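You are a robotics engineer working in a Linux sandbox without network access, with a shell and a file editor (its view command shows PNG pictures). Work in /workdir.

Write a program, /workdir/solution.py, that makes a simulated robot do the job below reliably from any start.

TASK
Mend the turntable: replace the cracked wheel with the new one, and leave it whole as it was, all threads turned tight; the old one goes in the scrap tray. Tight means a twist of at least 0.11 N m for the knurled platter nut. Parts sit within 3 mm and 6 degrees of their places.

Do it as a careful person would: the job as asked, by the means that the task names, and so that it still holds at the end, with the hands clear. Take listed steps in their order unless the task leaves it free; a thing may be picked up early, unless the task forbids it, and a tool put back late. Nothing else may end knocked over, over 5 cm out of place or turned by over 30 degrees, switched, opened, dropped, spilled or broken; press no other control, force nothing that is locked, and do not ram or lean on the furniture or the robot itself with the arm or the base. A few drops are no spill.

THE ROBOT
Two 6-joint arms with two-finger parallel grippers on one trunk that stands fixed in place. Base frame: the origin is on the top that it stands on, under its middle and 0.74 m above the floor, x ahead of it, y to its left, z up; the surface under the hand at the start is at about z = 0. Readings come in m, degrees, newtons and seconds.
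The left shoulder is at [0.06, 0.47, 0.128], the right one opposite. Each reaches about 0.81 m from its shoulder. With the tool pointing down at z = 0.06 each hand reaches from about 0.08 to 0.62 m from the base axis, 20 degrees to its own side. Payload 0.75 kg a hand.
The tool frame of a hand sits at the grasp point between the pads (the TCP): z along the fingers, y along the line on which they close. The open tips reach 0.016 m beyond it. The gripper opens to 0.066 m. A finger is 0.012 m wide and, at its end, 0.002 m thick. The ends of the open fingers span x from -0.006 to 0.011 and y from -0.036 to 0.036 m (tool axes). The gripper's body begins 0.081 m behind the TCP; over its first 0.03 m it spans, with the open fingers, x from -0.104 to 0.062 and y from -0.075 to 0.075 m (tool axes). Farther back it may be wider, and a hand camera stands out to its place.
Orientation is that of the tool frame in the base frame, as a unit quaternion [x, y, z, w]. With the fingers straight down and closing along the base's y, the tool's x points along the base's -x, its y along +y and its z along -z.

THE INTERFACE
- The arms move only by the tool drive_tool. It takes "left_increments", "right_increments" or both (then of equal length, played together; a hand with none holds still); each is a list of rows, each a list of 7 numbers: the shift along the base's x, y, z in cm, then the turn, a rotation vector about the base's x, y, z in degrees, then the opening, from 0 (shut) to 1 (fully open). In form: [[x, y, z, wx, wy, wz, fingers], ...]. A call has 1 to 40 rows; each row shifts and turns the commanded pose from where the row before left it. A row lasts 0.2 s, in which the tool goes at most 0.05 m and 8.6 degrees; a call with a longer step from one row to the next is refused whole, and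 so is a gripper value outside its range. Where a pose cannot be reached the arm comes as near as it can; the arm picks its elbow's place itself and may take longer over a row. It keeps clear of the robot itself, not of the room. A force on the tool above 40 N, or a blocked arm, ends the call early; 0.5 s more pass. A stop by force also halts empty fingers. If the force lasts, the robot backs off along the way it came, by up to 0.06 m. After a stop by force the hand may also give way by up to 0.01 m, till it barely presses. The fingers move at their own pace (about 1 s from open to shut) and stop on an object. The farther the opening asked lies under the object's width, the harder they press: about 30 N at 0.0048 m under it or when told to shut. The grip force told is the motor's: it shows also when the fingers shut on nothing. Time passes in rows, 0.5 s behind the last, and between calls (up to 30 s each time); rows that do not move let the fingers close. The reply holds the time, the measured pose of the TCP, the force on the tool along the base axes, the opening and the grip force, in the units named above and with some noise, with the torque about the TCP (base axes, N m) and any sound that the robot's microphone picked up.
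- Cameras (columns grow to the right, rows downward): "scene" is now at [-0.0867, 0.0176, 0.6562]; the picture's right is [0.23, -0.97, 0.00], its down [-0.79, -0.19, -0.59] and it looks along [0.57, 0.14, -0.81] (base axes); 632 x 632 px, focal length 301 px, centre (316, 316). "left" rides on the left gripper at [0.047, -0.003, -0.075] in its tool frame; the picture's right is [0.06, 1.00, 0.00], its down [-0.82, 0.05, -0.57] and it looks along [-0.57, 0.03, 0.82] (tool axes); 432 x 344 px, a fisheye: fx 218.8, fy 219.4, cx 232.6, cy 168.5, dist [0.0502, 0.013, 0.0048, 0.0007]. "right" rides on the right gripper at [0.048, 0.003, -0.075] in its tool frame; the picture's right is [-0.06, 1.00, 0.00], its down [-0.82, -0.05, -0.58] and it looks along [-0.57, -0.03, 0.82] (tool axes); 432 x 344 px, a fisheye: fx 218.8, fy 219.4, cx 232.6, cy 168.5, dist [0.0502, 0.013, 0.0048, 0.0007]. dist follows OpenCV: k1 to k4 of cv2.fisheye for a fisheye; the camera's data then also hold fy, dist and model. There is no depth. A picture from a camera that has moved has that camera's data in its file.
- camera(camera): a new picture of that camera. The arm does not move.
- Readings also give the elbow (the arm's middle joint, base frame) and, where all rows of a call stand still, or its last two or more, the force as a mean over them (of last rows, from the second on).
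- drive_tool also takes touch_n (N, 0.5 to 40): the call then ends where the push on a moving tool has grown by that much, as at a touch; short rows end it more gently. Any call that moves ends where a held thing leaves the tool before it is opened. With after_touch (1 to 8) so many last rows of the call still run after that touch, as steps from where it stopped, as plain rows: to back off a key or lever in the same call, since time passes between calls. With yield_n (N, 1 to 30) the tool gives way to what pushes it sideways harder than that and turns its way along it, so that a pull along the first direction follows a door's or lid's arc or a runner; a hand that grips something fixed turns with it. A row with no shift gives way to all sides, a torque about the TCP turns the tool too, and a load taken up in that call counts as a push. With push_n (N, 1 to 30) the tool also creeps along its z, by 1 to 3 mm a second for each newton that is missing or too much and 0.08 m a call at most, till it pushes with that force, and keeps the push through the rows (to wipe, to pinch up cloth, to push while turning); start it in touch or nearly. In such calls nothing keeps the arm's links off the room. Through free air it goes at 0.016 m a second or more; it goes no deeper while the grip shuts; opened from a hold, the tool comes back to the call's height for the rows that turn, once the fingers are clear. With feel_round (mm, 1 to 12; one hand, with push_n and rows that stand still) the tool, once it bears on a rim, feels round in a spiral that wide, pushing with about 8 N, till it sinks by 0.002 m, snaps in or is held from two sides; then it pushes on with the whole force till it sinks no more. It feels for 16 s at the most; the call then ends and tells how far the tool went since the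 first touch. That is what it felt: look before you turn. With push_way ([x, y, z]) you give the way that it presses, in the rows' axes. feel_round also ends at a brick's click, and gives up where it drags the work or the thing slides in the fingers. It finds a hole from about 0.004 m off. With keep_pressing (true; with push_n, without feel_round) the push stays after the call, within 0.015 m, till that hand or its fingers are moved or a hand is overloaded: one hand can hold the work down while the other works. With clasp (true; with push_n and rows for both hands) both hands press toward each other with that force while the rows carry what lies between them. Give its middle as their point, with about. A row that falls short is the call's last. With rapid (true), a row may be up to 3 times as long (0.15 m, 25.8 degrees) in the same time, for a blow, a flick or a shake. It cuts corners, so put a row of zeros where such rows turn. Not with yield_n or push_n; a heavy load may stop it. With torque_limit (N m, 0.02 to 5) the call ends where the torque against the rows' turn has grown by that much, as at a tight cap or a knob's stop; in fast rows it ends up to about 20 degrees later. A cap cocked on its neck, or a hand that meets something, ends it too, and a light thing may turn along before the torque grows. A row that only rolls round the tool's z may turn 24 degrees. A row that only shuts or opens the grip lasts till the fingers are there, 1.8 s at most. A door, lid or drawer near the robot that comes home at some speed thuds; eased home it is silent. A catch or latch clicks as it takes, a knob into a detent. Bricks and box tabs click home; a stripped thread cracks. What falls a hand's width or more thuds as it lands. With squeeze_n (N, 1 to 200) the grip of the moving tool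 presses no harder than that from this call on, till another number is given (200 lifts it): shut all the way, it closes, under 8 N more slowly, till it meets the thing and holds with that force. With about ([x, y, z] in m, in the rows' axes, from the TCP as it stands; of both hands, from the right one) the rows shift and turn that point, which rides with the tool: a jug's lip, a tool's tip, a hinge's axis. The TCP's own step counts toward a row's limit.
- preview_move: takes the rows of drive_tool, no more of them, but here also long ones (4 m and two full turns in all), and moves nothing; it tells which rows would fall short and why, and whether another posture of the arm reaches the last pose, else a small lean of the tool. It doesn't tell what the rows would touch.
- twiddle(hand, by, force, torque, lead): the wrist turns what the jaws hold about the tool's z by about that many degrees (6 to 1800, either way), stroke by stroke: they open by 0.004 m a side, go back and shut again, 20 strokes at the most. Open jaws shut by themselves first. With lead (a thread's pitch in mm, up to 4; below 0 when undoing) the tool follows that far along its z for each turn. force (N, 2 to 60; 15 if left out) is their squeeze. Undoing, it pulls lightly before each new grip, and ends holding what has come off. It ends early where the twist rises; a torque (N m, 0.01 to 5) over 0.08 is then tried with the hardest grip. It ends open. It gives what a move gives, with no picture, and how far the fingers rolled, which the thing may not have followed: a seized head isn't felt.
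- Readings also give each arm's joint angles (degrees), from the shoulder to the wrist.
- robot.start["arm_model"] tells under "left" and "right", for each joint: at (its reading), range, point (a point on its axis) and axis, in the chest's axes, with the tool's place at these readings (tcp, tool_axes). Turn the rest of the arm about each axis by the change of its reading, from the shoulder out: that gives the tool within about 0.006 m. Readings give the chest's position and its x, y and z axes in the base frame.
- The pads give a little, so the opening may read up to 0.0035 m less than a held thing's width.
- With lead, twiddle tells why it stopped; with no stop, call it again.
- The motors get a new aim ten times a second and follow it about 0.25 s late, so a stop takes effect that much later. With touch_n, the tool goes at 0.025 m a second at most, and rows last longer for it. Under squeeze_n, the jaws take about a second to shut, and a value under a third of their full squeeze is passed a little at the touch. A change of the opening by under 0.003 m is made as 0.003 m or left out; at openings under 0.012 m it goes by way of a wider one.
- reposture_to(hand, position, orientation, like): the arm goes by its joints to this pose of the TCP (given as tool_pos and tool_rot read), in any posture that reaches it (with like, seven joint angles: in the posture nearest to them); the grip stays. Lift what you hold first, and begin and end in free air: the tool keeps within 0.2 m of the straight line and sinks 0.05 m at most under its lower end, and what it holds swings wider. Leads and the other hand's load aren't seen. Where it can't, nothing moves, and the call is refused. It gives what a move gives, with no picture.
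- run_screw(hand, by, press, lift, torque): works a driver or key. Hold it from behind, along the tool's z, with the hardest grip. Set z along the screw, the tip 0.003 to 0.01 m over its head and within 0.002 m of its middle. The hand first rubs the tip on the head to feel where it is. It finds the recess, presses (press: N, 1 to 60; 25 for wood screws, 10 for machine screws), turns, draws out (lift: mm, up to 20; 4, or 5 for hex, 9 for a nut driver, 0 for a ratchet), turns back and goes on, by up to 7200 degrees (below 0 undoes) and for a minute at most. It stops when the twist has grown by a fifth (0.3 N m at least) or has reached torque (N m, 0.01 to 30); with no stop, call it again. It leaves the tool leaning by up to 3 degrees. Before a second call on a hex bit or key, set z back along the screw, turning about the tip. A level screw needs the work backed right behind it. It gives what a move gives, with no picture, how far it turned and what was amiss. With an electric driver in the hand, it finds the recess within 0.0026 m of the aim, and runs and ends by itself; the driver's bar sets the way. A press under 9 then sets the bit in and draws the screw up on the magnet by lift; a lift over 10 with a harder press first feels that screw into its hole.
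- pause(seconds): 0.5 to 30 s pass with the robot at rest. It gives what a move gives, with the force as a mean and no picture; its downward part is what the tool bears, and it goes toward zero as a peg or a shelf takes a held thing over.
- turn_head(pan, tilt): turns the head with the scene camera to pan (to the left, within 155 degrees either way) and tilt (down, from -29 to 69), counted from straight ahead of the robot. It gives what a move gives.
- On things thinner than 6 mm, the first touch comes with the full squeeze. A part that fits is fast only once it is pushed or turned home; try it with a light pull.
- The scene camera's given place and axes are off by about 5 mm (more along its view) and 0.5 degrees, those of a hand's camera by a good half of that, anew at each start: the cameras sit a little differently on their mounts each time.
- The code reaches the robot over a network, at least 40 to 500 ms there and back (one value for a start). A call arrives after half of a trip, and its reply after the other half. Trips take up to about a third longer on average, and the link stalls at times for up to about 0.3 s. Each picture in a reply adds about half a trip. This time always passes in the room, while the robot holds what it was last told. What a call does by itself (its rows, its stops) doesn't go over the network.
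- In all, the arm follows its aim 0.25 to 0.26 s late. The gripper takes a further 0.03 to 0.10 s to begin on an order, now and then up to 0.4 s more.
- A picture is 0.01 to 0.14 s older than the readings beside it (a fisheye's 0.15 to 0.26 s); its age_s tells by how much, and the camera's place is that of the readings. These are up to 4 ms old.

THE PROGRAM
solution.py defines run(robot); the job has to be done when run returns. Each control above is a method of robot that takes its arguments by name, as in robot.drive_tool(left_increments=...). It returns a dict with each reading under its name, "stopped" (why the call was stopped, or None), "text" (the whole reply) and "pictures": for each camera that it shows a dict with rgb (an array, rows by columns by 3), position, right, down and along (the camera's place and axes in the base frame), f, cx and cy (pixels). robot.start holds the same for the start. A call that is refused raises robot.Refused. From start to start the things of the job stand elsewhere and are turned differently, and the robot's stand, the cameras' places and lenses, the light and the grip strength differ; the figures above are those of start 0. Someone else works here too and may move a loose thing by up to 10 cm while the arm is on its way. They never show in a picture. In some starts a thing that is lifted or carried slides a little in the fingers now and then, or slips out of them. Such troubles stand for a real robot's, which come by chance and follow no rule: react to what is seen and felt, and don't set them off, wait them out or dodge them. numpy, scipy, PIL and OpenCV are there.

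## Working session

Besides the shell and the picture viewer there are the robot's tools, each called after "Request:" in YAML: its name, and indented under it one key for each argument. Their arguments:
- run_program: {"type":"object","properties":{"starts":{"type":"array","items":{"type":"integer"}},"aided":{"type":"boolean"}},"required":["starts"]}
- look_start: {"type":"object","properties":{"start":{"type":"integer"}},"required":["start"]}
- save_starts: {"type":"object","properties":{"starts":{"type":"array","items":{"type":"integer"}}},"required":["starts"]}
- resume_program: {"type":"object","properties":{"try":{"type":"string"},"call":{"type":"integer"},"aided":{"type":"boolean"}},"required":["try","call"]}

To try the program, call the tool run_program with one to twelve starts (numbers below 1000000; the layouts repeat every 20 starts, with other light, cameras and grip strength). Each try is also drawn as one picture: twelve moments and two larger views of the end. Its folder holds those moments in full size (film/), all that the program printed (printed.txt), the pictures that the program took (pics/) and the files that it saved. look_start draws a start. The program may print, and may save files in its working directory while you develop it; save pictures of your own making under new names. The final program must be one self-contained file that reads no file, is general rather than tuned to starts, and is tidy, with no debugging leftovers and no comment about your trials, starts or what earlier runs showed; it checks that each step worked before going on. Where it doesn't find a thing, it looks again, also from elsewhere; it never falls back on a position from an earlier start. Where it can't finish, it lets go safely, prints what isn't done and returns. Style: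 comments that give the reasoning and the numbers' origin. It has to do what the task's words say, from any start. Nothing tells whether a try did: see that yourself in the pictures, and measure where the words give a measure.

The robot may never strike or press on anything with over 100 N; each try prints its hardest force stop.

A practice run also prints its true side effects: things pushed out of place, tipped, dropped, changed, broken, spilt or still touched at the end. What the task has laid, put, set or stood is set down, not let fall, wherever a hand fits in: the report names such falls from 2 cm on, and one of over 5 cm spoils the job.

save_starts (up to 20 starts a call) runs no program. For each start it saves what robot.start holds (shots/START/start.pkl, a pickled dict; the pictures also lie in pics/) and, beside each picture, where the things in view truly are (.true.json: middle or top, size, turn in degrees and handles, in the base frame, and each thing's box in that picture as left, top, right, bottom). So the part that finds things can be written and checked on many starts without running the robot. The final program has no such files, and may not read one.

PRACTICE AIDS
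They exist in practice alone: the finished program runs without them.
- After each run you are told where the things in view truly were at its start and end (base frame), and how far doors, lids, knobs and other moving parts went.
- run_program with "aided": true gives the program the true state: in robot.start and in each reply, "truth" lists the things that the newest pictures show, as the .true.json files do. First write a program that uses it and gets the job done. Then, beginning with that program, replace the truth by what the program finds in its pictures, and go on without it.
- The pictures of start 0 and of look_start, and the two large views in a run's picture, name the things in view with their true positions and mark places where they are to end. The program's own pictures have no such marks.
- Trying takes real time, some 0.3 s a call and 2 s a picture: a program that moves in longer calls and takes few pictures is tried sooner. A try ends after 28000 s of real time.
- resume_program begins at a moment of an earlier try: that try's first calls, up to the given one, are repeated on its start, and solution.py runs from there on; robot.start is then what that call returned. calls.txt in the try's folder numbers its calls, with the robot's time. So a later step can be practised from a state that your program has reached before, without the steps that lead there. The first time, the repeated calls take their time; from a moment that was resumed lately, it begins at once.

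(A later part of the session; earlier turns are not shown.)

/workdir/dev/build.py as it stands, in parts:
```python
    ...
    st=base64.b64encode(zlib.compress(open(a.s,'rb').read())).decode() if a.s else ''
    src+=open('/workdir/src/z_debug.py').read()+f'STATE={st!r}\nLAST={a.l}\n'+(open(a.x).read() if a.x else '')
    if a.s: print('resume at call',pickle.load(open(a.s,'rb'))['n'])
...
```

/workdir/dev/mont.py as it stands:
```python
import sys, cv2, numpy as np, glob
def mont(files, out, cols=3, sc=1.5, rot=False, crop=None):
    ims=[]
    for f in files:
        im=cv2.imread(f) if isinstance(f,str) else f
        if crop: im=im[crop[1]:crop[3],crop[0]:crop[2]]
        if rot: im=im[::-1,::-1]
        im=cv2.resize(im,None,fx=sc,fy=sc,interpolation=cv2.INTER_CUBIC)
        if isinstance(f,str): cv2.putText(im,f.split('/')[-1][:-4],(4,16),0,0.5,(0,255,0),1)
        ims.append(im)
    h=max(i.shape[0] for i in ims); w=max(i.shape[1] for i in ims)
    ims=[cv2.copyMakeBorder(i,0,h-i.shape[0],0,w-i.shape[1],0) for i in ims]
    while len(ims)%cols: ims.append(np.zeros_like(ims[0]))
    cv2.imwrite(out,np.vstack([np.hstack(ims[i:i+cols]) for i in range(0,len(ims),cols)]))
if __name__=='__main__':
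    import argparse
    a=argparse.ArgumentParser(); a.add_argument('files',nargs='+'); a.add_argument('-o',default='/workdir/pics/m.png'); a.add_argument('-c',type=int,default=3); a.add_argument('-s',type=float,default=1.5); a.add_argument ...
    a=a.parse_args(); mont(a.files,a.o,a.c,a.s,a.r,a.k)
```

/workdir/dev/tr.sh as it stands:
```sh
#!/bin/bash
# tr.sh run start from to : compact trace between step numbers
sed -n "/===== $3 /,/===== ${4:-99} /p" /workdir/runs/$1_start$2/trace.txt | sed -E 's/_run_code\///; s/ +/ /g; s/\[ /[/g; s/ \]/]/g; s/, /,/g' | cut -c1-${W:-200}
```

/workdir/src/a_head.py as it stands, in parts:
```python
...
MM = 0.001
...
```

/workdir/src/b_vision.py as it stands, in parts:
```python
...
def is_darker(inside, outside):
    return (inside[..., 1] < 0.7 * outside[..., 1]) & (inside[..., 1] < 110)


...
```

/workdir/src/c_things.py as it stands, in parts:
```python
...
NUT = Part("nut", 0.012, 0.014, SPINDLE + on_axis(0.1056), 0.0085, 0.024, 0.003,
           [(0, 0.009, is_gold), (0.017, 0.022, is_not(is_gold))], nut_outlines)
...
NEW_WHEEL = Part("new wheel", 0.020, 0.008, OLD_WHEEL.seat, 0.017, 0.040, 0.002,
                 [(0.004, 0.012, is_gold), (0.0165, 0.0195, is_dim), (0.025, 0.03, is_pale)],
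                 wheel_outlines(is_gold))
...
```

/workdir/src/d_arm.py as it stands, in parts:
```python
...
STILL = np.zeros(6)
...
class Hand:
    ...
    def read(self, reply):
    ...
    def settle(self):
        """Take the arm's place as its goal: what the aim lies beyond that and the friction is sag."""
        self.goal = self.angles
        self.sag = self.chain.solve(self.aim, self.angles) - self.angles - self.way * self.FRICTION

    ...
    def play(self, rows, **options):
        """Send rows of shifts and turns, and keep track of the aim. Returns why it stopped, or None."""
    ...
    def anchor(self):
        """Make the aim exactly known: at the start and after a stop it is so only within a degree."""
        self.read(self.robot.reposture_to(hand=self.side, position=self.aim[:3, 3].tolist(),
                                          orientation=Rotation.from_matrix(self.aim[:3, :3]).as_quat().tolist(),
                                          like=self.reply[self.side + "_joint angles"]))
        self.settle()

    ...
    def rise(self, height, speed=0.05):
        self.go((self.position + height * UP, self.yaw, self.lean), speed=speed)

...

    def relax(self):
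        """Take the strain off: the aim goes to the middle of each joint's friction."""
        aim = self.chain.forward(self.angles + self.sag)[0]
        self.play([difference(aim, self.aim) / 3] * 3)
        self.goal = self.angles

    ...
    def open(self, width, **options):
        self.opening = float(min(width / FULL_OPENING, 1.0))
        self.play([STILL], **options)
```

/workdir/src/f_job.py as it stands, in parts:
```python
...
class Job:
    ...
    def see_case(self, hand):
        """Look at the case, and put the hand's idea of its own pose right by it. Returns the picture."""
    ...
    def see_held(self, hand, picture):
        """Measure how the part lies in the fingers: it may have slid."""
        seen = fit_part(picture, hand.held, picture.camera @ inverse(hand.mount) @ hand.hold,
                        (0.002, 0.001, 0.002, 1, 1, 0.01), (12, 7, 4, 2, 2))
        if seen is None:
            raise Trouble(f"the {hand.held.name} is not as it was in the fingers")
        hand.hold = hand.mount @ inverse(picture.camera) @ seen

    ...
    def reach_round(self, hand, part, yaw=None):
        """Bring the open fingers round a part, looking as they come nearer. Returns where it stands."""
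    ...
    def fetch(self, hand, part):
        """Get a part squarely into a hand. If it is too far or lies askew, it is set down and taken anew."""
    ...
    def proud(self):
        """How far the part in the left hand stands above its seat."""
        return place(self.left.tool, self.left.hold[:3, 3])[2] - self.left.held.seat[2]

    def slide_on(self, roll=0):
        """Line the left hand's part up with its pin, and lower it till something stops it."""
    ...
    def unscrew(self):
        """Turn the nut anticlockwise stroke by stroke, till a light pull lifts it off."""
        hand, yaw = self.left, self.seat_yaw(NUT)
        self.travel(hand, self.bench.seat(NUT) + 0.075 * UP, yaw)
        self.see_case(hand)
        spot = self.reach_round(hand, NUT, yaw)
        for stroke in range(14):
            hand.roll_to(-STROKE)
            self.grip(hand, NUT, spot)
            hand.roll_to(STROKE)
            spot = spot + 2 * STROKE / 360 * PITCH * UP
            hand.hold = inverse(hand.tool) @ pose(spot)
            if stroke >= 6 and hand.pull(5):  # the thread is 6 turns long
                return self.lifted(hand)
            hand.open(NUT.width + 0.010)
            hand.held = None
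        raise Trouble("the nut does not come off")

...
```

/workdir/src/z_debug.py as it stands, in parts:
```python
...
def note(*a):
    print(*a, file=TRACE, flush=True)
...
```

```bash
cd /workdir && for s in 0 5 8 16 17 18; do echo "-- $s"; W=150 dev/tr.sh 012 $s 1 2 | grep -E "creep n|roll_to|grip/open" | sed -n '3,11p' | cut -d' ' -f2-9,11-13; done; W=190 dev/tr.sh 012 17 5 6 | grep -E "held|press True|TRUTH new"
```

```text
-- 0
26 35.9 L unscrew/reach_round/creep n=7 p=[238.6 205.8 129.8] Tz=0.01 w=40.0 q6=-1.1
28 37.7 L unscrew/reach_round/creep n=2 p=[239.4 206.9 125.4] Tz=-0.01 w=40.0 q6=-1.0
29 40.0 L remove_nut/unscrew/roll_to n=7 p=[239.4 206.7 123.6] Tz=0.03 w=40.0 q6=-161.6
30 41.5 L unscrew/grip/open n=1 p=[239.2 206.6 123.6] Tz=-0.01 w=22.8 q6=-162.1
31 45.1 L remove_nut/unscrew/roll_to n=14 p=[239.2 206.3 123.6] Tz=-0.05 w=21.3 q6=161.4
33 50.4 L remove_nut/unscrew/roll_to n=14 p=[238.2 206.4 123.5] Tz=0.03 w=34.3 q6=-161.0
34 51.6 L unscrew/grip/open n=1 p=[238.7 206.8 123.5] Tz=0.01 w=21.9 q6=-161.9
35 55.2 L remove_nut/unscrew/roll_to n=14 p=[239.1 207. 123.7] Tz=0.01 w=21.3 q6=162.2
37 60.5 L remove_nut/unscrew/roll_to n=14 p=[238.7 206.8 122.6] Tz=0.02 w=34.3 q6=-161.9
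-- 5
22 30.7 L travel/arrive/creep n=2 p=[252. 144.9 176.7] Tz=-0.02 w=66.0 q6=0.4
23 31.7 L travel/arrive/creep n=2 p=[252. 144.9 176.7] Tz=0.01 w=66.0 q6=0.4
24 32.7 L travel/arrive/creep n=2 p=[252. 144.9 176.7] Tz=0.01 w=66.0 q6=0.4
28 37.4 L travel/arrive/creep n=3 p=[253.9 144.8 162.2] Tz=-0.01 w=40.0 q6=-1.3
30 39.6 L unscrew/reach_round/creep n=7 p=[253.3 145.7 127.] Tz=0.02 w=40.0 q6=-1.3
32 40.8 L unscrew/reach_round/creep n=2 p=[254.1 144.3 123.2] Tz=0.0 w=40.0 q6=-1.3
33 41.8 L unscrew/reach_round/creep n=2 p=[255.1 145.1 123.2] Tz=0.02 w=40.0 q6=-1.3
34 43.9 L remove_nut/unscrew/roll_to n=7 p=[255.2 145.7 121.9] Tz=-0.03 w=40.0 q6=-161.7
35 45.1 L unscrew/grip/open n=1 p=[254.1 145.6 120.9] Tz=-0.01 w=23.0 q6=-162.3
-- 8
26 36.1 L unscrew/reach_round/creep n=2 p=[287.4 62.6 127.1] Tz=0.04 w=40.0 q6=1.1
28 37.4 L unscrew/reach_round/creep n=2 p=[287.5 62.1 126.2] Tz=0.05 w=40.0 q6=1.1
29 39.4 L remove_nut/unscrew/roll_to n=7 p=[288.1 62.9 121.8] Tz=-0.02 w=40.0 q6=-161.4
30 45.0 L unscrew/grip/open n=1 p=[284.7 61.2 121.9] Tz=0.02 w=28.7 q6=-161.7
41 69.1 L travel/arrive/creep n=2 p=[289.2 62.4 179.6] Tz=0.03 w=44.7 q6=1.5
45 73.4 L travel/arrive/creep n=3 p=[288.1 63.9 163.7] Tz=-0.01 w=39.6 q6=1.4
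47 75.7 L unscrew/reach_round/creep n=7 p=[287.6 64.1 127.8] Tz=0.02 w=39.6 q6=1.2
49 76.9 L unscrew/reach_round/creep n=2 p=[288.4 63. 123.8] Tz=-0.04 w=39.6 q6=1.2
50 79.0 L remove_nut/unscrew/roll_to n=7 p=[288. 62.9 122.1] Tz=0.0 w=39.6 q6=-161.6
-- 16
25 34.8 L travel/arrive/creep n=2 p=[181.8 33.7 159.3] Tz=0.05 w=39.9 q6=3.2
27 37.1 L unscrew/reach_round/creep n=7 p=[181.6 33.2 132.4] Tz=0.02 w=39.9 q6=3.3
28 38.2 L unscrew/reach_round/creep n=2 p=[180.9 34.8 127.3] Tz=-0.01 w=39.9 q6=3.3
30 39.5 L unscrew/reach_round/creep n=2 p=[180.9 34.6 125.4] Tz=-0.01 w=39.9 q6=3.3
31 41.6 L remove_nut/unscrew/roll_to n=7 p=[180.6 35. 122.6] Tz=0.01 w=39.9 q6=-161.6
32 42.7 L unscrew/grip/open n=1 p=[180.7 35. 122.6] Tz=-0.03 w=22.7 q6=-162.1
33 46.2 L remove_nut/unscrew/roll_to n=14 p=[181.1 35. 122.8] Tz=-0.05 w=22.3 q6=161.3
35 50.9 L remove_nut/unscrew/roll_to n=14 p=[180.5 35.1 122.8] Tz=0.0 w=34.2 q6=-161.8
36 52.1 L unscrew/grip/open n=1 p=[180.6 35.2 122.8] Tz=-0.02 w=21.2 q6=-162.0
-- 17
26 28.1 L unscrew/reach_round/creep n=7 p=[256.2 290. 127.7] Tz=0.04 w=39.9 q6=3.1
28 29.3 L unscrew/reach_round/creep n=2 p=[257.1 290.2 124.2] Tz=-0.01 w=39.9 q6=3.4
29 31.3 L remove_nut/unscrew/roll_to n=7 p=[257. 290.8 121.9] Tz=-0.03 w=39.9 q6=-161.3
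30 32.3 L unscrew/grip/open n=1 p=[257.2 291. 121.9] Tz=0.02 w=22.7 q6=-161.6
31 35.7 L remove_nut/unscrew/roll_to n=14 p=[257.3 291.2 122.2] Tz=-0.06 w=21.3 q6=161.3
33 40.9 L remove_nut/unscrew/roll_to n=14 p=[257.5 291.1 122.2] Tz=0.02 w=34.3 q6=-161.4
34 41.9 L unscrew/grip/open n=1 p=[257.6 290.7 122.2] Tz=0.01 w=21.7 q6=-162.1
35 45.2 L remove_nut/unscrew/roll_to n=14 p=[257.2 290.6 122.7] Tz=-0.03 w=21.3 q6=161.5
37 49.7 L remove_nut/unscrew/roll_to n=14 p=[256.8 291.2 120.3] Tz=0.06 w=34.3 q6=-160.9
-- 18
26 31.2 L unscrew/reach_round/creep n=7 p=[236.6 132.6 128.6] Tz=0.0 w=40.0 q6=2.4
27 32.2 L unscrew/reach_round/creep n=2 p=[237.5 132.6 127.7] Tz=0.03 w=40.0 q6=2.3
29 33.4 L unscrew/reach_round/creep n=2 p=[239. 132.5 124.8] Tz=0.05 w=40.0 q6=2.1
30 35.4 L remove_nut/unscrew/roll_to n=7 p=[240. 132.6 123.5] Tz=-0.03 w=40.0 q6=-161.8
31 36.6 L unscrew/grip/open n=1 p=[239.3 132.1 123.2] Tz=-0.04 w=21.9 q6=-162.0
32 40.1 L remove_nut/unscrew/roll_to n=14 p=[239. 132.3 123.] Tz=-0.02 w=21.4 q6=161.1
34 44.7 L remove_nut/unscrew/roll_to n=14 p=[239.7 132.6 122.8] Tz=0.03 w=34.5 q6=-161.4
35 45.7 L unscrew/grip/open n=1 p=[238.9 132.2 122.7] Tz=0.0 w=21.4 q6=-161.6
36 49.3 L remove_nut/unscrew/roll_to n=14 p=[238.9 132.3 122.8] Tz=0.0 w=21.4 q6=161.3
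 TRUTH new wheel (0.395,-0.007,0.01) -164.0 1
 held new wheel [4.93 0.02 15.82] tilt [1.92 -0.18] off seat [360.3 104.17 -54.37]
 press True at [232.32 4.97 17.25] goal [231.71 4.63 12.76]
 TRUTH new wheel (0.226,-0.003,0.004) -157.0 0
 TRUTH new wheel (0.225,-0.002,0.011) -156.0 2
 held new wheel [1.69 -0.04 17.86] tilt [0.42 1.24] off seat [309.99 -59.2 -53.69]
 TRUTH new wheel (0.203,0.314,0.095) 109.0 2
 held new wheel [1.46 -0.02 18.19] tilt [1.98 1.11] off seat [-1.39 0.93 29.29]
 TRUTH new wheel (0.203,0.313,0.088) 109.0 2
 held new wheel [1.36 -0.04 18.52] tilt [2.44 1.31] off seat [0.19 -0.14 21.66]
 press True at [206.51 315.52 91.27] goal [206.95 315.89 89.66]
 TRUTH new wheel (0.202,0.313,0.078) 109.0 2
 held new wheel [1.38 -0.06 18.49] tilt [2.61 1.51] off seat [0.3 -0.68 12.16]
 TRUTH new wheel (0.298,0.47,0.212) -85.0 1
 TRUTH new wheel (0.203,0.313,0.098) 109.0 2
 held new wheel [1.32 -0.02 18.48] tilt [3.03 1.46] off seat [-0.44 0.63 31.39]
 TRUTH new wheel (0.203,0.313,0.089) 109.0 2
 held new wheel [1.32 -0.03 18.57] tilt [2.99 1.59] off seat [0.02 0.26 22.85]
 press True at [206.38 315.92 91.59] goal [207.18 316. 90.89]
 TRUTH new wheel (0.202,0.313,0.078) 108.0 3
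 held new wheel [1.39 -0.04 18.5] tilt [2.9 1.66] off seat [0.09 -1.31 12.25]
 TRUTH new wheel (0.294,0.468,0.214) -80.0 1
 TRUTH new wheel (0.203,0.314,0.096) 119.0 2
 held new wheel [1.27 -0.03 18.45] tilt [3.54 1.55] off seat [-0.39 0.35 30.65]
 TRUTH new wheel (0.203,0.313,0.087) 119.0 2
 held new wheel [1.25 -0.03 18.63] tilt [3.58 1.52] off seat [0.09 -0.29 21.02]
 press True at [206.7 315.96 91.82] goal [207.18 316.07 90.03]
 TRUTH new wheel (0.203,0.313,0.079) 118.0 2
 held new wheel [1.28 -0.05 18.61] tilt [3.36 1.48] off seat [0.31 -0.28 12.43]
 TRUTH new wheel (0.203,0.313,0.078) 118.0 2
```

```bash
cd /workdir && ls runs/012_start5/pics/*.png | tr '\n' ' ' | sed 's#runs/012_start5/pics/##g'; echo; grep -n " cam " runs/012_start5/trace.txt | awk '{print $2,$4,$5}' | tr '\n' ';' | sed 's/_run_module_as_main//g'
```

```text
000_left.png 000_right.png 000_scene.png 006_scene.png 009_left.png 011_left.png 014_left.png 017_right.png 019_right.png 021_right.png 030_left.png 035_left.png 038_left.png 083_left.png 097_left.png 099_left.png 104_left.png 123_left.png 125_left.png 136_left.png 154_left.png 157_left.png 161_left.png 179_right.png 182_right.png 185_right.png 189_right.png 192_right.png 206_right.png 211_right.png 214_right.png 216_right.png 220_right.png 237_left.png 241_left.png 243_left.png 249_left.png 252_left.png 254_left.png 261_left.png 268_scene.png 271_left.png 274_left.png 281_left.png 289_scene.png 292_left.png 294_left.png 310_left.png 317_left.png 319_left.png 325_left.png 329_left.png 336_scene.png 339_left.png 341_left.png 351_left.png 359_scene.png 362_left.png 364_left.png 373_left.png 379_left.png 380_left.png 382_scene.png 
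4 scene /prepare/overview;7 left /prepare/calibrate;9 left /prepare/calibrate;11 left /prepare/calibrate;14 right /prepare/calibrate;16 right /prepare/calibrate;18 right /prepare/calibrate;25 left remove_nut/unscrew/see_case;29 left reach_round/see_part/see_case;31 left reach_round/see_part/see_case;65 left remove_nut/unscrew/lifted;76 left reach_round/see_part/see_case;78 left reach_round/see_part/see_case;82 left fetch/take/lifted;98 left reach_round/see_part/see_case;100 left reach_round/see_part/see_case;110 left /remove_cap/lifted;126 left reach_round/see_part/see_case;128 left reach_round/see_part/see_case;132 left fetch/take/lifted;148 right take/reach_round/see_part;151 right take/reach_round/see_part;153 right take/reach_round/see_part;157 right fetch/take/lifted;160 right /scrap_wheel/see_tray;173 right /scrap_wheel/see_part;177 right take/reach_round/see_part;180 right take/reach_round/see_part;182 right take/reach_round/see_part;186 right fetch/take/lifted;201 left take/reach_round/see_part;205 left take/reach_round/see_part;207 left take/reach_round/see_part;212 left fetch/take/lifted;215 left fit_wheel/slide_on/see_case;217 left fit_wheel/slide_on/see_case;223 left fit_wheel/slide_on/see_case;230 scene /recover/overview;233 left fit_wheel/slide_on/see_case;236 left fit_wheel/slide_on/see_case;243 left fit_wheel/slide_on/see_case;250 scene /recover/overview;253 left fit_wheel/slide_on/see_case;255 left fit_wheel/slide_on/see_case;270 left fit_wheel/slide_on/see_case;277 left reach_round/see_part/see_case;279 left reach_round/see_part/see_case;284 left fetch/take/lifted;288 left fit_cap/slide_on/see_case;295 scene /recover/overview;298 left fit_cap/slide_on/see_case;300 left fit_cap/slide_on/see_case;310 left fit_cap/slide_on/see_case;317 scene /recover/overview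;320 left fit_cap/slide_on/see_case;322 left fit_cap/slide_on/see_case;331 left fit_cap/slide_on/see_case;337 left /fit_cap/see_case;338 left ;339 scene ;
```

```bash
cd /workdir && P=runs/012_start5/pics; python3 dev/mont.py $P/154_left.png $P/157_left.png $P/161_left.png $P/252_left.png $P/261_left.png $P/310_left.png $P/317_left.png $P/325_left.png $P/329_left.png $P/351_left.png $P/373_left.png $P/379_left.png -c 4 -s 2.8 -k 150 110 320 290
```

```text
(no output)
```

View /workdir/pics/m.png

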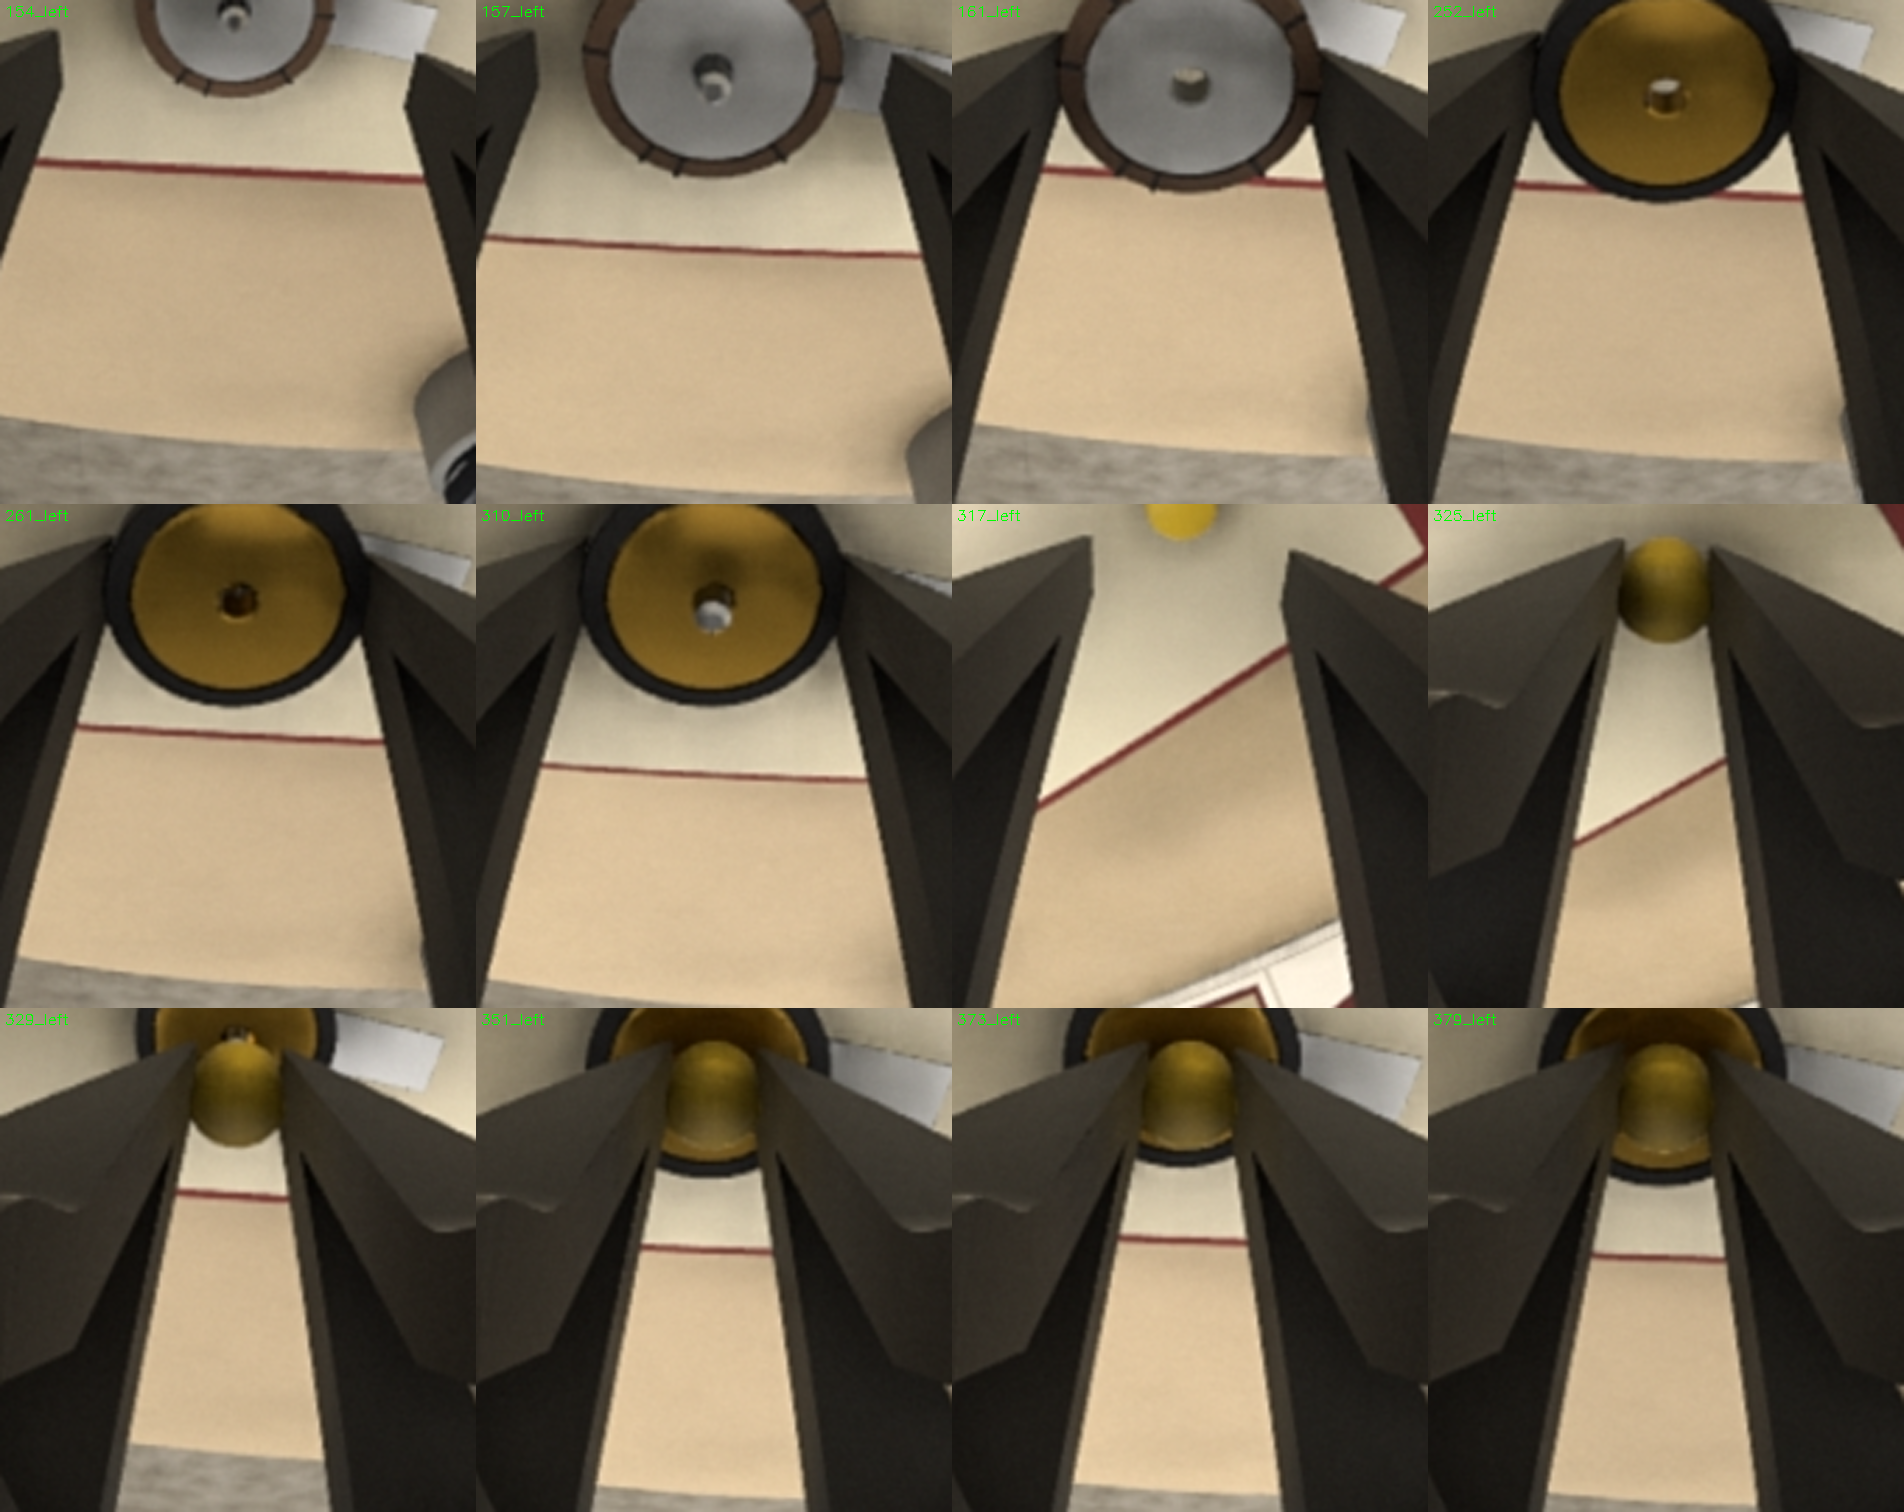

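```bash
cd /workdir && W=210 dev/tr.sh 012 5 6 7 | sed -n '74,150p' | grep -v -E "recover|^ fit 1[0-9][0-9]"; tail -8 runs/012_start5/calls.txt | cut -c1-200
```

```text
 305 513.5 L fit_cap/slide_on/press n=2 p=[201.3 176.8 91.7] F=[0.9,-1.9,2.9] Tz=-0.01 w=13.0 q6=-111.1 
 306 514.5 L fit_cap/slide_on/press n=2 p=[201.4 176.9 90.3] F=[0.9,-0.7,3.2] Tz=0.01 w=13.0 q6=-111.1 
 307 515.5 L fit_cap/slide_on/press n=2 p=[201.8 177.7 87.7] F=[1.8,-1.1,2.6] Tz=0.05 w=13.0 q6=-111.2 
 308 516.5 L fit_cap/slide_on/press n=2 p=[202. 177.5 86.1] F=[1.7,-1.0,3.2] Tz=0.03 w=13.0 q6=-111.2 
 309 517.5 L fit_cap/slide_on/press n=2 p=[202.3 177.4 85.8] F=[0.4,1.6,11.6] Tz=0.04 w=13.0 q6=-111.2 
 press True at [200.53 178.34 86.07] goal [199.28 178.32 83.07]
 310 cam left fit_cap/slide_on/see_case
 TRUTH wheel cap (0.207,0.179,0.075) -84.0 1
 fit 98 0.6 moved [-0.75 -0.56 -0.48] [-0.09 0.3 -0.07]
 case [254.16 119.9] -84.5 tool in case [-62.96 -48.57 86.07] tilt [-0.13 0.51] offs [-0. -0.04 -0. 0.15 0.78 0.72] shift [-0.96 -1.71 0.05]
 fit 8 0.42 moved [0.01 0.09 -0.21] [-0. -0.01 0.]
TROUBLE the cap is not as it was in the fingers ['fit_cap','slide_on','look','see_held']
 TRUTH wheel cap (0.31,0.473,0.215) 92.0 2
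 318 540.6 L slide_on/travel/arrive n=39 p=[205.8 175.2 112.1] F=[0.0,0.4,2.7] Tz=0.02 w=13.0 q6=-110.9 
 319 541.8 L travel/arrive/creep n=3 p=[202.4 177.9 107.8] F=[-0.2,-1.3,2.5] Tz=0.02 w=13.0 q6=-110.9 
 creep miss [-0.44 -0.03 0.08]
 320 cam left fit_cap/slide_on/see_case
 TRUTH wheel cap (0.207,0.18,0.097) -83.0 1
 case [254.17 119.89] -84.5 tool in case [-63.42 -47.61 107.91] tilt [0.04 -0.16] offs [-0. -0.04 0. 0.29 0.96 0.77] shift [0.6 -2.09 -0.04]
 fit 14 0.67 moved [-0.02 0.01 0.14] [-0.02 0.01 0.]
 held cap [2.14 -0.05 15.27] tilt [-0.16 0.73] off seat [0.03 1.19 23.64]
 321 543.3 L fit_cap/slide_on/creep n=3 p=[201. 178. 98.4] F=[-0.1,-1.7,2.7] Tz=-0.03 w=13.0 q6=-110.8 
 creep miss [0.17 -0.21 -0.25]
 322 cam left fit_cap/slide_on/see_case
 TRUTH wheel cap (0.206,0.18,0.088) -83.0 1
 case [254.17 119.89] -84.5 tool in case [-63.4 -49.22 98.66] tilt [-0.35 0.13] offs [-0. -0.03 0. 0.23 1.01 0.81] shift [0.27 -2.59 0.11]
 fit 16 0.76 moved [0.02 -0. -0.15] [-0.05 0.01 0.]
 held cap [2.23 -0.03 15.14] tilt [-0.18 0.68] off seat [-0.02 -0.25 14.53]
 323 544.5 L fit_cap/slide_on/creep n=2 p=[200.6 177.6 93.8] F=[0.4,-1.4,2.9] Tz=0.02 w=13.0 q6=-110.7 
 324 545.5 L fit_cap/slide_on/creep n=2 p=[201.3 178.5 92.3] F=[1.4,-1.6,0.8] Tz=0.01 w=13.0 q6=-110.8 
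 325 546.5 L fit_cap/slide_on/creep n=2 p=[201.3 178.5 92.3] F=[0.8,-1.3,2.1] Tz=-0.01 w=13.0 q6=-110.8 
 326 547.6 L fit_cap/slide_on/creep n=2 p=[201.3 178.5 92.3] F=[-0.7,1.8,1.1] Tz=-0.01 w=13.0 q6=-110.8 
 327 548.5 L fit_cap/slide_on/creep n=2 p=[201.3 178.5 92.3] F=[-0.1,1.2,0.9] Tz=-0.03 w=13.0 q6=-110.8 
 creep miss [-0.07 -0.51 1.59]
 328 549.6 L fit_cap/slide_on/press n=2 p=[201.7 176.9 91.7] F=[2.0,-1.5,3.2] Tz=0.01 w=13.0 q6=-110.8 
 329 550.6 L fit_cap/slide_on/press n=2 p=[201.6 176.9 89.7] F=[1.5,0.1,3.7] Tz=-0.03 w=13.0 q6=-110.8 
 330 551.7 L fit_cap/slide_on/press n=2 p=[202.1 177.4 89.2] F=[0.3,2.1,7.6] Tz=0.01 w=13.0 q6=-110.8 
 press True at [200.22 177.7 89.4] goal [199.26 178.34 86.53]
 331 cam left fit_cap/slide_on/see_case
 TRUTH wheel cap (0.207,0.179,0.079) -84.0 2
 fit 99 0.63 moved [0.08 -0.52 -0.12] [-0.03 -0.02 -0.12]
 case [254.17 119.89] -84.5 tool in case [-62.83 -48.71 89.63] tilt [0.49 0.65] offs [-0. -0.04 0. 0.25 1.01 0.76] shift [-0.27 -2.49 0.31]
 fit 15 0.75 moved [-0.06 0.46 -1.92] [-0.07 -0.08 0.]
 held cap [2.94 -0.15 13.3] tilt [-0.29 0.67] off seat [0.65 1.08 7.37]
 332 553.3 L fit_cap/bear_down/strain n=4 p=[201.9 178. 85.8] F=[2.7,-2.7,9.9] Tz=-0.03 w=13.0 q6=-110.5 
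 333 554.7 L fit_cap/bear_down/strain n=4 p=[202.1 178. 84.8] F=[1.2,-3.5,18.3] Tz=0.0 w=13.0 q6=-110.9 ['heard: snap']
 334 556.1 L fit_cap/bear_down/strain n=4 p=[202.2 177.9 84.] F=[-0.8,0.9,27.3] Tz=-0.03 w=13.0 q6=-110.9 
 335 557.6 L fit_cap/bear_down/strain n=4 p=[202.2 177.9 83.7] F=[0.7,-0.8,30.0] Tz=-0.05 w=13.0 q6=-111.1 
 336 559.1 L fit_cap/bear_down/strain n=4 p=[202.2 177.9 83.7] F=[1.7,-0.8,31.4] Tz=-0.05 w=13.0 q6=-111.1 
 337 cam left _run_module_as_main/fit_cap/see_case
 TRUTH wheel cap (0.207,0.18,0.074) -84.0 0
 fit 92 0.57 moved [-0.05 -0.15 -0.01] [0.16 -0. -0.18]
 fit 95 0.59 moved [-0.08 -0.13 -0.] [0.13 0.01 -0.17]
 case [254.17 119.89] -84.5 tool in case [-63.39 -48.49 84.12] tilt [0.04 0.84] offs [-0. -0.04 -0. 0.2 1. 0.71] shift [-0.39 -2.45 0.24]
 fit 8 0.42 moved [0.09 0.47 0.02] [0.01 0.01 0.]
TROUBLE the cap is not as it was in the fingers ['fit_cap','see_held']
Traceback (most recent call last):
 File "solution.py",line 1534,in run
 step(); break
 ~~~~^^
 File "solution.py",line 1398,in fit_cap
 self.see_held(hand,self.see_case(hand))
 ~~~~~~~~~~~~~^^^^^^^^^^^^^^^^^^^^^^^^^^^
332 553.3 s drive_tool
333 554.7 s drive_tool
334 556.1 s drive_tool
335 557.6 s drive_tool
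336 559.1 s drive_tool
337 559.2 s camera
338 559.4 s camera
339 559.5 s camera
```

```bash
cd /workdir && for s in 0 5 8 16 17 18; do echo "-- $s"; W=170 dev/tr.sh 012 $s 3 4 | grep -E "grip/open|strain|pull |TRUTH (wheel cap|turnt)|press True|held" | head -24; done
```

```text
-- 0
 TRUTH wheel cap (0.181,0.197,0.074) -43.0 0
 96 192.2 L remove_cap/grip/open n=1 p=[178.1 195.2 89.] F=[0.8,-2.3,2.7] Tz=0.03 w=13.0 q6=-66.2 {'squeeze_n': 200} 
 97 193.8 L remove_cap/pull/strain n=4 p=[178.2 195.2 89.] F=[0.8,-1.1,-0.6] Tz=-0.08 w=13.0 q6=-66.5 
 98 195.5 L remove_cap/pull/strain n=4 p=[178.1 195.2 89.] F=[-1.9,5.2,-11.9] Tz=0.02 w=13.0 q6=-66.3 
 99 197.2 L remove_cap/pull/strain n=4 p=[178.1 195.3 89.] F=[1.2,-3.9,-15.2] Tz=-0.02 w=13.0 q6=-66.4 
 pull False at [174.6 191.95 87.2] goal [174.6 191.95 87.2]
 119 245.4 L pull_cap_braced/grip/open n=1 p=[180.7 200.2 89.] F=[-0.2,0.4,6.3] Tz=0.02 w=12.7 q6=146.4 {'squeeze_n': 200} 
 press True at [241.78 99.51 76.93] goal [241.06 97.07 69.15]
 129 260.8 R pull_cap_braced/bear_down/strain n=4 p=[244.1 96.2 75.4] F=[0.9,1.7,16.7] Tz=0.05 w=0.0 q6=1.4 
 130 262.5 R pull_cap_braced/bear_down/strain n=4 p=[244.1 96.1 75.4] F=[0.2,1.8,23.4] Tz=-0.03 w=0.0 q6=0.5 
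 131 264.1 R pull_cap_braced/bear_down/strain n=4 p=[244.1 96.1 75.4] F=[1.3,4.0,27.7] Tz=-0.01 w=0.0 q6=0.7 
 132 265.8 L pull_cap_braced/pull/strain n=4 p=[180.7 200.1 88.8] F=[0.2,-0.3,-4.9] Tz=0.02 w=12.7 q6=146.4 
 133 267.4 L pull_cap_braced/pull/strain n=4 p=[180.8 200.1 88.9] F=[-0.8,0.2,-15.7] Tz=-0.02 w=12.7 q6=146.2 
 134 269.0 L pull_cap_braced/pull/strain n=4 p=[183.3 194.9 100.6] F=[0.6,-1.0,-3.3] Tz=0.05 w=12.7 q6=146.2 ['heard: pop']
 pull True at [179.26 194.03 98.9] goal [179.26 194.03 98.9]
 TRUTH wheel cap (0.184,0.195,0.086) -41.0 1
 held cap [3.39 0.03 16.26] tilt [-0.72 -1.] off seat [3.89 -0.19 13.66]
 press True at [227.64 276.52 75.54] goal [227.21 277.41 73.94]
-- 5
 TRUTH wheel cap (0.207,0.18,0.074) -85.0 0
 104 183.6 L remove_cap/grip/open n=1 p=[202.6 177.7 86.4] F=[1.1,-0.3,10.2] Tz=0.02 w=13.0 q6=-111.4 {'squeeze_n': 200} 
 105 185.0 L remove_cap/pull/strain n=4 p=[202.6 177.7 86.4] F=[-0.3,-0.4,-1.1] Tz=0.0 w=13.0 q6=-111.4 
 106 186.4 L remove_cap/pull/strain n=4 p=[202.6 177.6 86.5] F=[-0.4,-0.7,-12.9] Tz=0.04 w=13.0 q6=-111.3 
 107 187.8 L remove_cap/pull/strain n=4 p=[202.8 177.4 90.1] F=[-3.1,5.3,-6.4] Tz=-0.04 w=13.0 q6=-111.3 ['heard: pop']
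 108 189.2 L remove_cap/pull/strain n=4 p=[204.2 173.9 97.3] F=[1.8,-0.3,-4.7] Tz=-0.04 w=13.0 q6=-111.2 
 pull True at [200.09 177.79 99.46] goal [200.09 177.79 99.46]
 TRUTH wheel cap (0.206,0.179,0.087) -84.0 1
 held cap [1.07 -0.02 17.35] tilt [0.72 -0.29] off seat [0.6 -0.51 13.1]
 press True at [296.08 208.86 75.88] goal [295.85 209.36 73.66]
-- 8
 TRUTH wheel cap (0.291,0.129,0.074) -142.0 0
 123 221.6 L remove_cap/grip/open n=1 p=[286.1 124.6 86.3] F=[0.9,1.2,2.0] Tz=0.05 w=12.7 q6=-161.0 {'squeeze_n': 200} 
 124 223.0 L remove_cap/pull/strain n=4 p=[286.2 124.6 86.4] F=[-2.1,3.4,-10.3] Tz=0.02 w=12.7 q6=-160.9 
 125 224.4 L remove_cap/pull/strain n=4 p=[286.2 124.6 86.4] F=[1.0,-1.0,-11.9] Tz=-0.01 w=12.7 q6=-160.8 
 126 226.1 L remove_cap/pull/strain n=4 p=[286.1 124.8 86.5] F=[1.6,-3.0,-15.5] Tz=0.07 w=12.7 q6=-160.6 
 pull False at [286.99 128.35 87.23] goal [286.99 128.35 87.23]
 148 271.0 L pull_cap_braced/grip/open n=1 p=[289.3 124.5 87.4] F=[2.2,-3.4,5.8] Tz=0.01 w=12.7 q6=127.4 {'squeeze_n': 200} 
 press True at [247. 18.67 77.5] goal [246.63 17.76 72.18]
 156 282.3 R pull_cap_braced/bear_down/strain n=4 p=[252.1 19.7 77.8] F=[2.3,4.9,21.1] Tz=0.06 w=0.0 q6=-3.0 
 157 283.7 R pull_cap_braced/bear_down/strain n=4 p=[252.2 19.7 77.7] F=[-2.5,-5.2,21.6] Tz=0.05 w=0.0 q6=-2.9 
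 158 285.1 R pull_cap_braced/bear_down/strain n=4 p=[252.3 19.7 77.7] F=[2.2,7.3,26.9] Tz=0.06 w=0.0 q6=-3.2 
 159 286.6 L pull_cap_braced/pull/strain n=4 p=[289.4 124.8 87.4] F=[-0.7,2.9,-3.3] Tz=-0.1 w=12.7 q6=126.9 
 160 288.0 L pull_cap_braced/pull/strain n=4 p=[289.6 124.4 91.] F=[-2.7,4.5,-6.1] Tz=-0.01 w=12.7 q6=127.3 ['heard: pop']
 161 289.4 L pull_cap_braced/pull/strain n=4 p=[294. 118.2 106.7] F=[0.8,-1.7,-2.6] Tz=0.0 w=12.7 q6=127.3 
 pull True at [288.92 129.27 98.68] goal [288.92 129.27 98.68]
 TRUTH wheel cap (0.291,0.13,0.087) -140.0 1
 held cap [2.35 0.09 16.97] tilt [-1.36 -0.95] off seat [0.51 -0.56 12.72]
 press True at [359.86 67.07 74.4] goal [360.2 67.67 71.25]
-- 16
 TRUTH wheel cap (0.139,0.082,0.074) -95.0 0
 103 190.0 L remove_cap/grip/open n=1 p=[134.1 75.2 88.6] F=[0.1,-0.4,5.8] Tz=0.03 w=12.8 q6=-103.1 {'squeeze_n': 200} 
 104 191.4 L remove_cap/pull/strain n=4 p=[134.2 75.2 88.6] F=[0.7,-2.5,-1.0] Tz=0.04 w=12.8 q6=-103.1 
 105 192.9 L remove_cap/pull/strain n=4 p=[134.3 75.2 88.6] F=[-1.4,0.8,-11.9] Tz=-0.01 w=12.8 q6=-103.2 
 106 194.4 L remove_cap/pull/strain n=4 p=[135.1 70.4 98.3] F=[0.3,-0.5,-3.5] Tz=0.03 w=12.8 q6=-103.1 ['heard: pop']
 pull True at [137.44 87.73 100.34] goal [137.44 87.73 100.34]
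 TRUTH wheel cap (0.136,0.08,0.087) -94.0 1
 held cap [2.25 0.08 18.84] tilt [0.23 -0.02] off seat [1.88 -2.43 12.49]
 press True at [239.77 96.85 76.54] goal [239.76 97.84 73.17]
-- 17
 TRUTH wheel cap (0.202,0.313,0.074) -75.0 0
 99 175.4 L remove_cap/grip/open n=1 p=[200.6 314.1 86.4] F=[-0.3,1.9,4.1] Tz=-0.01 w=12.9 q6=-114.2 {'squeeze_n': 200} 
 100 176.8 L remove_cap/pull/strain n=4 p=[200.6 314.1 86.5] F=[-0.5,0.4,-0.5] Tz=-0.02 w=12.9 q6=-114.0 
 101 178.2 L remove_cap/pull/strain n=4 p=[200.5 314.1 86.5] F=[2.3,-1.9,-14.0] Tz=0.04 w=12.9 q6=-114.1 
 102 179.6 L remove_cap/pull/strain n=4 p=[200.5 314. 86.6] F=[-2.2,3.3,-16.4] Tz=-0.01 w=12.9 q6=-114.1 
 pull False at [206.82 315.9 86.79] goal [206.82 315.9 86.79]
 125 227.5 L pull_cap_braced/grip/open n=1 p=[203. 317.5 85.5] F=[-0.6,0.4,6.0] Tz=0.06 w=12.6 q6=129.6 {'squeeze_n': 200} 
 press True at [216.49 199.96 74.06] goal [214.31 199.41 69.6]
 137 242.4 R pull_cap_braced/bear_down/strain n=4 p=[204.6 203.4 82.5] F=[-2.3,-8.0,14.8] Tz=-0.01 w=0.0 q6=-0.4 
 138 243.8 R pull_cap_braced/bear_down/strain n=4 p=[204.4 203.5 82.4] F=[2.9,12.6,24.6] Tz=0.0 w=0.0 q6=-0.4 
 139 245.2 R pull_cap_braced/bear_down/strain n=4 p=[204.4 203.4 82.3] F=[0.5,3.8,30.5] Tz=-0.01 w=0.0 q6=-0.4 
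 140 246.6 L pull_cap_braced/pull/strain n=4 p=[202.9 317.5 85.4] F=[-1.7,2.4,-4.0] Tz=0.06 w=12.6 q6=130.4 
 141 248.0 L pull_cap_braced/pull/strain n=4 p=[202.8 317.6 85.5] F=[-2.4,3.9,-13.3] Tz=0.04 w=12.6 q6=130.4 
 142 249.4 L pull_cap_braced/pull/strain n=4 p=[203.2 317.4 89.2] F=[-3.7,3.9,-6.0] Tz=0.0 w=12.6 q6=130.2 ['heard: pop']
 143 250.8 L pull_cap_braced/pull/strain n=4 p=[207.3 312.5 96.5] F=[1.5,-0.8,-2.1] Tz=0.01 w=12.6 q6=130.2 
 pull True at [208.03 317.02 98.2] goal [208.03 317.02 98.2]
 TRUTH wheel cap (0.201,0.312,0.087) -75.0 1
 held cap [3.11 0.19 15.69] tilt [-0.79 -0.74] off seat [2.05 -1.61 13.52]
 press True at [298.17 357.57 75.15] goal [297.74 358.52 74.15]
-- 18
 TRUTH wheel cap (0.179,0.148,0.074) -65.0 0
 99 172.7 L remove_cap/grip/open n=1 p=[178. 143.6 86.3] F=[1.4,-2.9,5.1] Tz=0.01 w=13.1 q6=-82.4 {'squeeze_n': 200} 
 100 174.1 L remove_cap/pull/strain n=4 p=[178. 143.6 86.3] F=[-0.4,3.1,-5.0] Tz=0.0 w=13.1 q6=-82.1 
 101 175.4 L remove_cap/pull/strain n=4 p=[178. 143.6 86.3] F=[-0.3,-1.8,-11.3] Tz=0.02 w=13.1 q6=-82.2 
 102 176.8 L remove_cap/pull/strain n=4 p=[178. 143.6 86.3] F=[-0.1,-1.9,-17.9] Tz=-0.03 w=13.1 q6=-82.2 
 pull False at [175.09 153.05 85.88] goal [175.09 153.05 85.88]
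 123 220.3 L pull_cap_braced/grip/open n=1 p=[181.2 147.4 86.7] F=[-0.2,0.2,5.9] Tz=0.02 w=12.9 q6=151.8 {'squeeze_n': 200} 
 press True at [203.33 43.03 78.13] goal [202.18 40.57 70.9]
 131 231.4 R pull_cap_braced/bear_down/strain n=4 p=[205.5 35.2 73.2] F=[1.8,3.4,18.1] Tz=-0.02 w=0.0 q6=3.6 
 132 232.8 R pull_cap_braced/bear_down/strain n=4 p=[205.6 35.1 73.2] F=[0.2,-0.2,32.6] Tz=-0.05 w=0.0 q6=3.7 
 133 234.2 L pull_cap_braced/pull/strain n=4 p=[181.2 147.5 86.6] F=[0.4,0.5,-5.4] Tz=0.13 w=12.9 q6=152.4 
 134 235.6 L pull_cap_braced/pull/strain n=4 p=[181.2 147.5 86.5] F=[0.6,-0.4,-11.3] Tz=0.13 w=12.9 q6=152.2 
 135 237.0 L pull_cap_braced/pull/strain n=4 p=[183.8 140.7 100.8] F=[0.4,-1.9,-2.3] Tz=0.04 w=12.9 q6=151.6 ['heard: pop']
 pull True at [179.77 154.73 97.31] goal [179.77 154.73 97.31]
 TRUTH wheel cap (0.181,0.146,0.086) -66.0 1
 held cap [2.92 0.05 15.73] tilt [-0.59 -0.73] off seat [3.02 0.59 12.61]
 press True at [256.4 212.24 74.93] goal [256.31 212.39 72.69]
```

```bash
cd /workdir && python3 - <<'EOF'
import re
s=open('src/b_vision.py').read()
s=s.replace("return (inside[..., 1] < 0.7 * outside[..., 1]) & (inside[..., 1] < 110)","return (inside.max(-1) < 0.7 * outside.max(-1)) & (inside[..., 1] < 110)")
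open('src/b_vision.py','w').write(s)
s=open('src/d_arm.py').read()
s=s.replace('''    def relax(self):''','''    def feel(self, width):
        """Let the robot feel round for the hole in a spiral, and push what it holds down it."""
        self.play([STILL] * 2, push_n=8, feel_round=width / MM)
        self.aim = self.as_read
        self.settle()

    def relax(self):''')
open('src/d_arm.py','w').write(s)
s=open('src/f_job.py').read()
s=s.replace('''        spot = self.reach_round(hand, NUT, yaw)
        for stroke''','''        spot = self.reach_round(hand, NUT, yaw)
        hand.relax()
        for stroke''')
open('src/f_job.py','w').write(s)
s=open('src/z_debug.py').read()
s=s.replace("l[:250]","l[:420]")
open('src/z_debug.py','w').write(s)
EOF
cat > dev/x_feel.py <<'EOF'
def extra(job):
    h = job.left
    job.fetch(h, NEW_WHEEL)
    seat = NEW_WHEEL.seat.copy()
    for off in [(0, 0), (-.8, -.5), (1.5, 0), (-2, 0), (0, 1.5), (0, -2), (2, 2)]:
        note('## offset', off)
        NEW_WHEEL.seat = seat + np.r_[off, 0] * MM
        job.slide_on()
        NEW_WHEEL.seat = seat
        job.see_held(h, job.see_case(h))
        if job.proud() > 0.002:
            h.feel(0.003)
            note('keys', [k for k in h.reply if not k.startswith(('left', 'right'))])
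            job.see_held(h, job.see_case(h))
        h.relax(); h.rise(0.03); h.anchor()
EOF
python3 dev/build.py -s runs/012_start17/state_5.pkl -l 5 -x dev/x_feel.py
```

```text
resume at call 208
```

Request:
resume_program:
  try: "runs/012_start17"
  call: 208
  aided: true

```text
start 17: the program ran to its end; ended at 627 s after 176 calls; force stops 0; side effects: singles idler is still touched; picture: runs/013_start17/film.png
truly, at the start (base frame, m): turntable case middle [0.263, 0.265, 0.057], turned -75.0 degrees; new wheel middle [0.403, -0.009, 0.004], turned -168.0 degrees; platter middle [0.257, 0.29, 0.084], turned -75.0 degrees; knurled platter nut middle [0.257, 0.29, 0.113], turned -75.0 degrees; scrap tray top [0.281, -0.121, 0.004], turned -77.0 degrees; service leaflet middle [0.562, 0.21, 0.133], turned -85.0 degrees; scrap tray middle [0.281, -0.121, 0.011], turned -77.0 degrees
truly, at the end (base frame, m): turntable case middle [0.262, 0.266, 0.057], turned -75.0 degrees; new wheel middle [0.199, 0.311, 0.11], turned 106.0 degrees; platter middle [0.375, 0.579, 0.022], turned -20.0 degrees; wheel cap middle [0.288, 0.358, 0.063], turned 179.0 degrees; knurled platter nut middle [0.292, 0.476, 0.007], turned 143.0 degrees; cracked wheel middle [0.28, -0.119, 0.008], turned -32.0 degrees; scrap tray top [0.281, -0.121, 0.004], turned -77.0 degrees; service leaflet middle [0.562, 0.21, 0.133], turned -85.0 degrees; scrap tray middle [0.281, -0.121, 0.011], turned -77.0 degrees
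END 384
```

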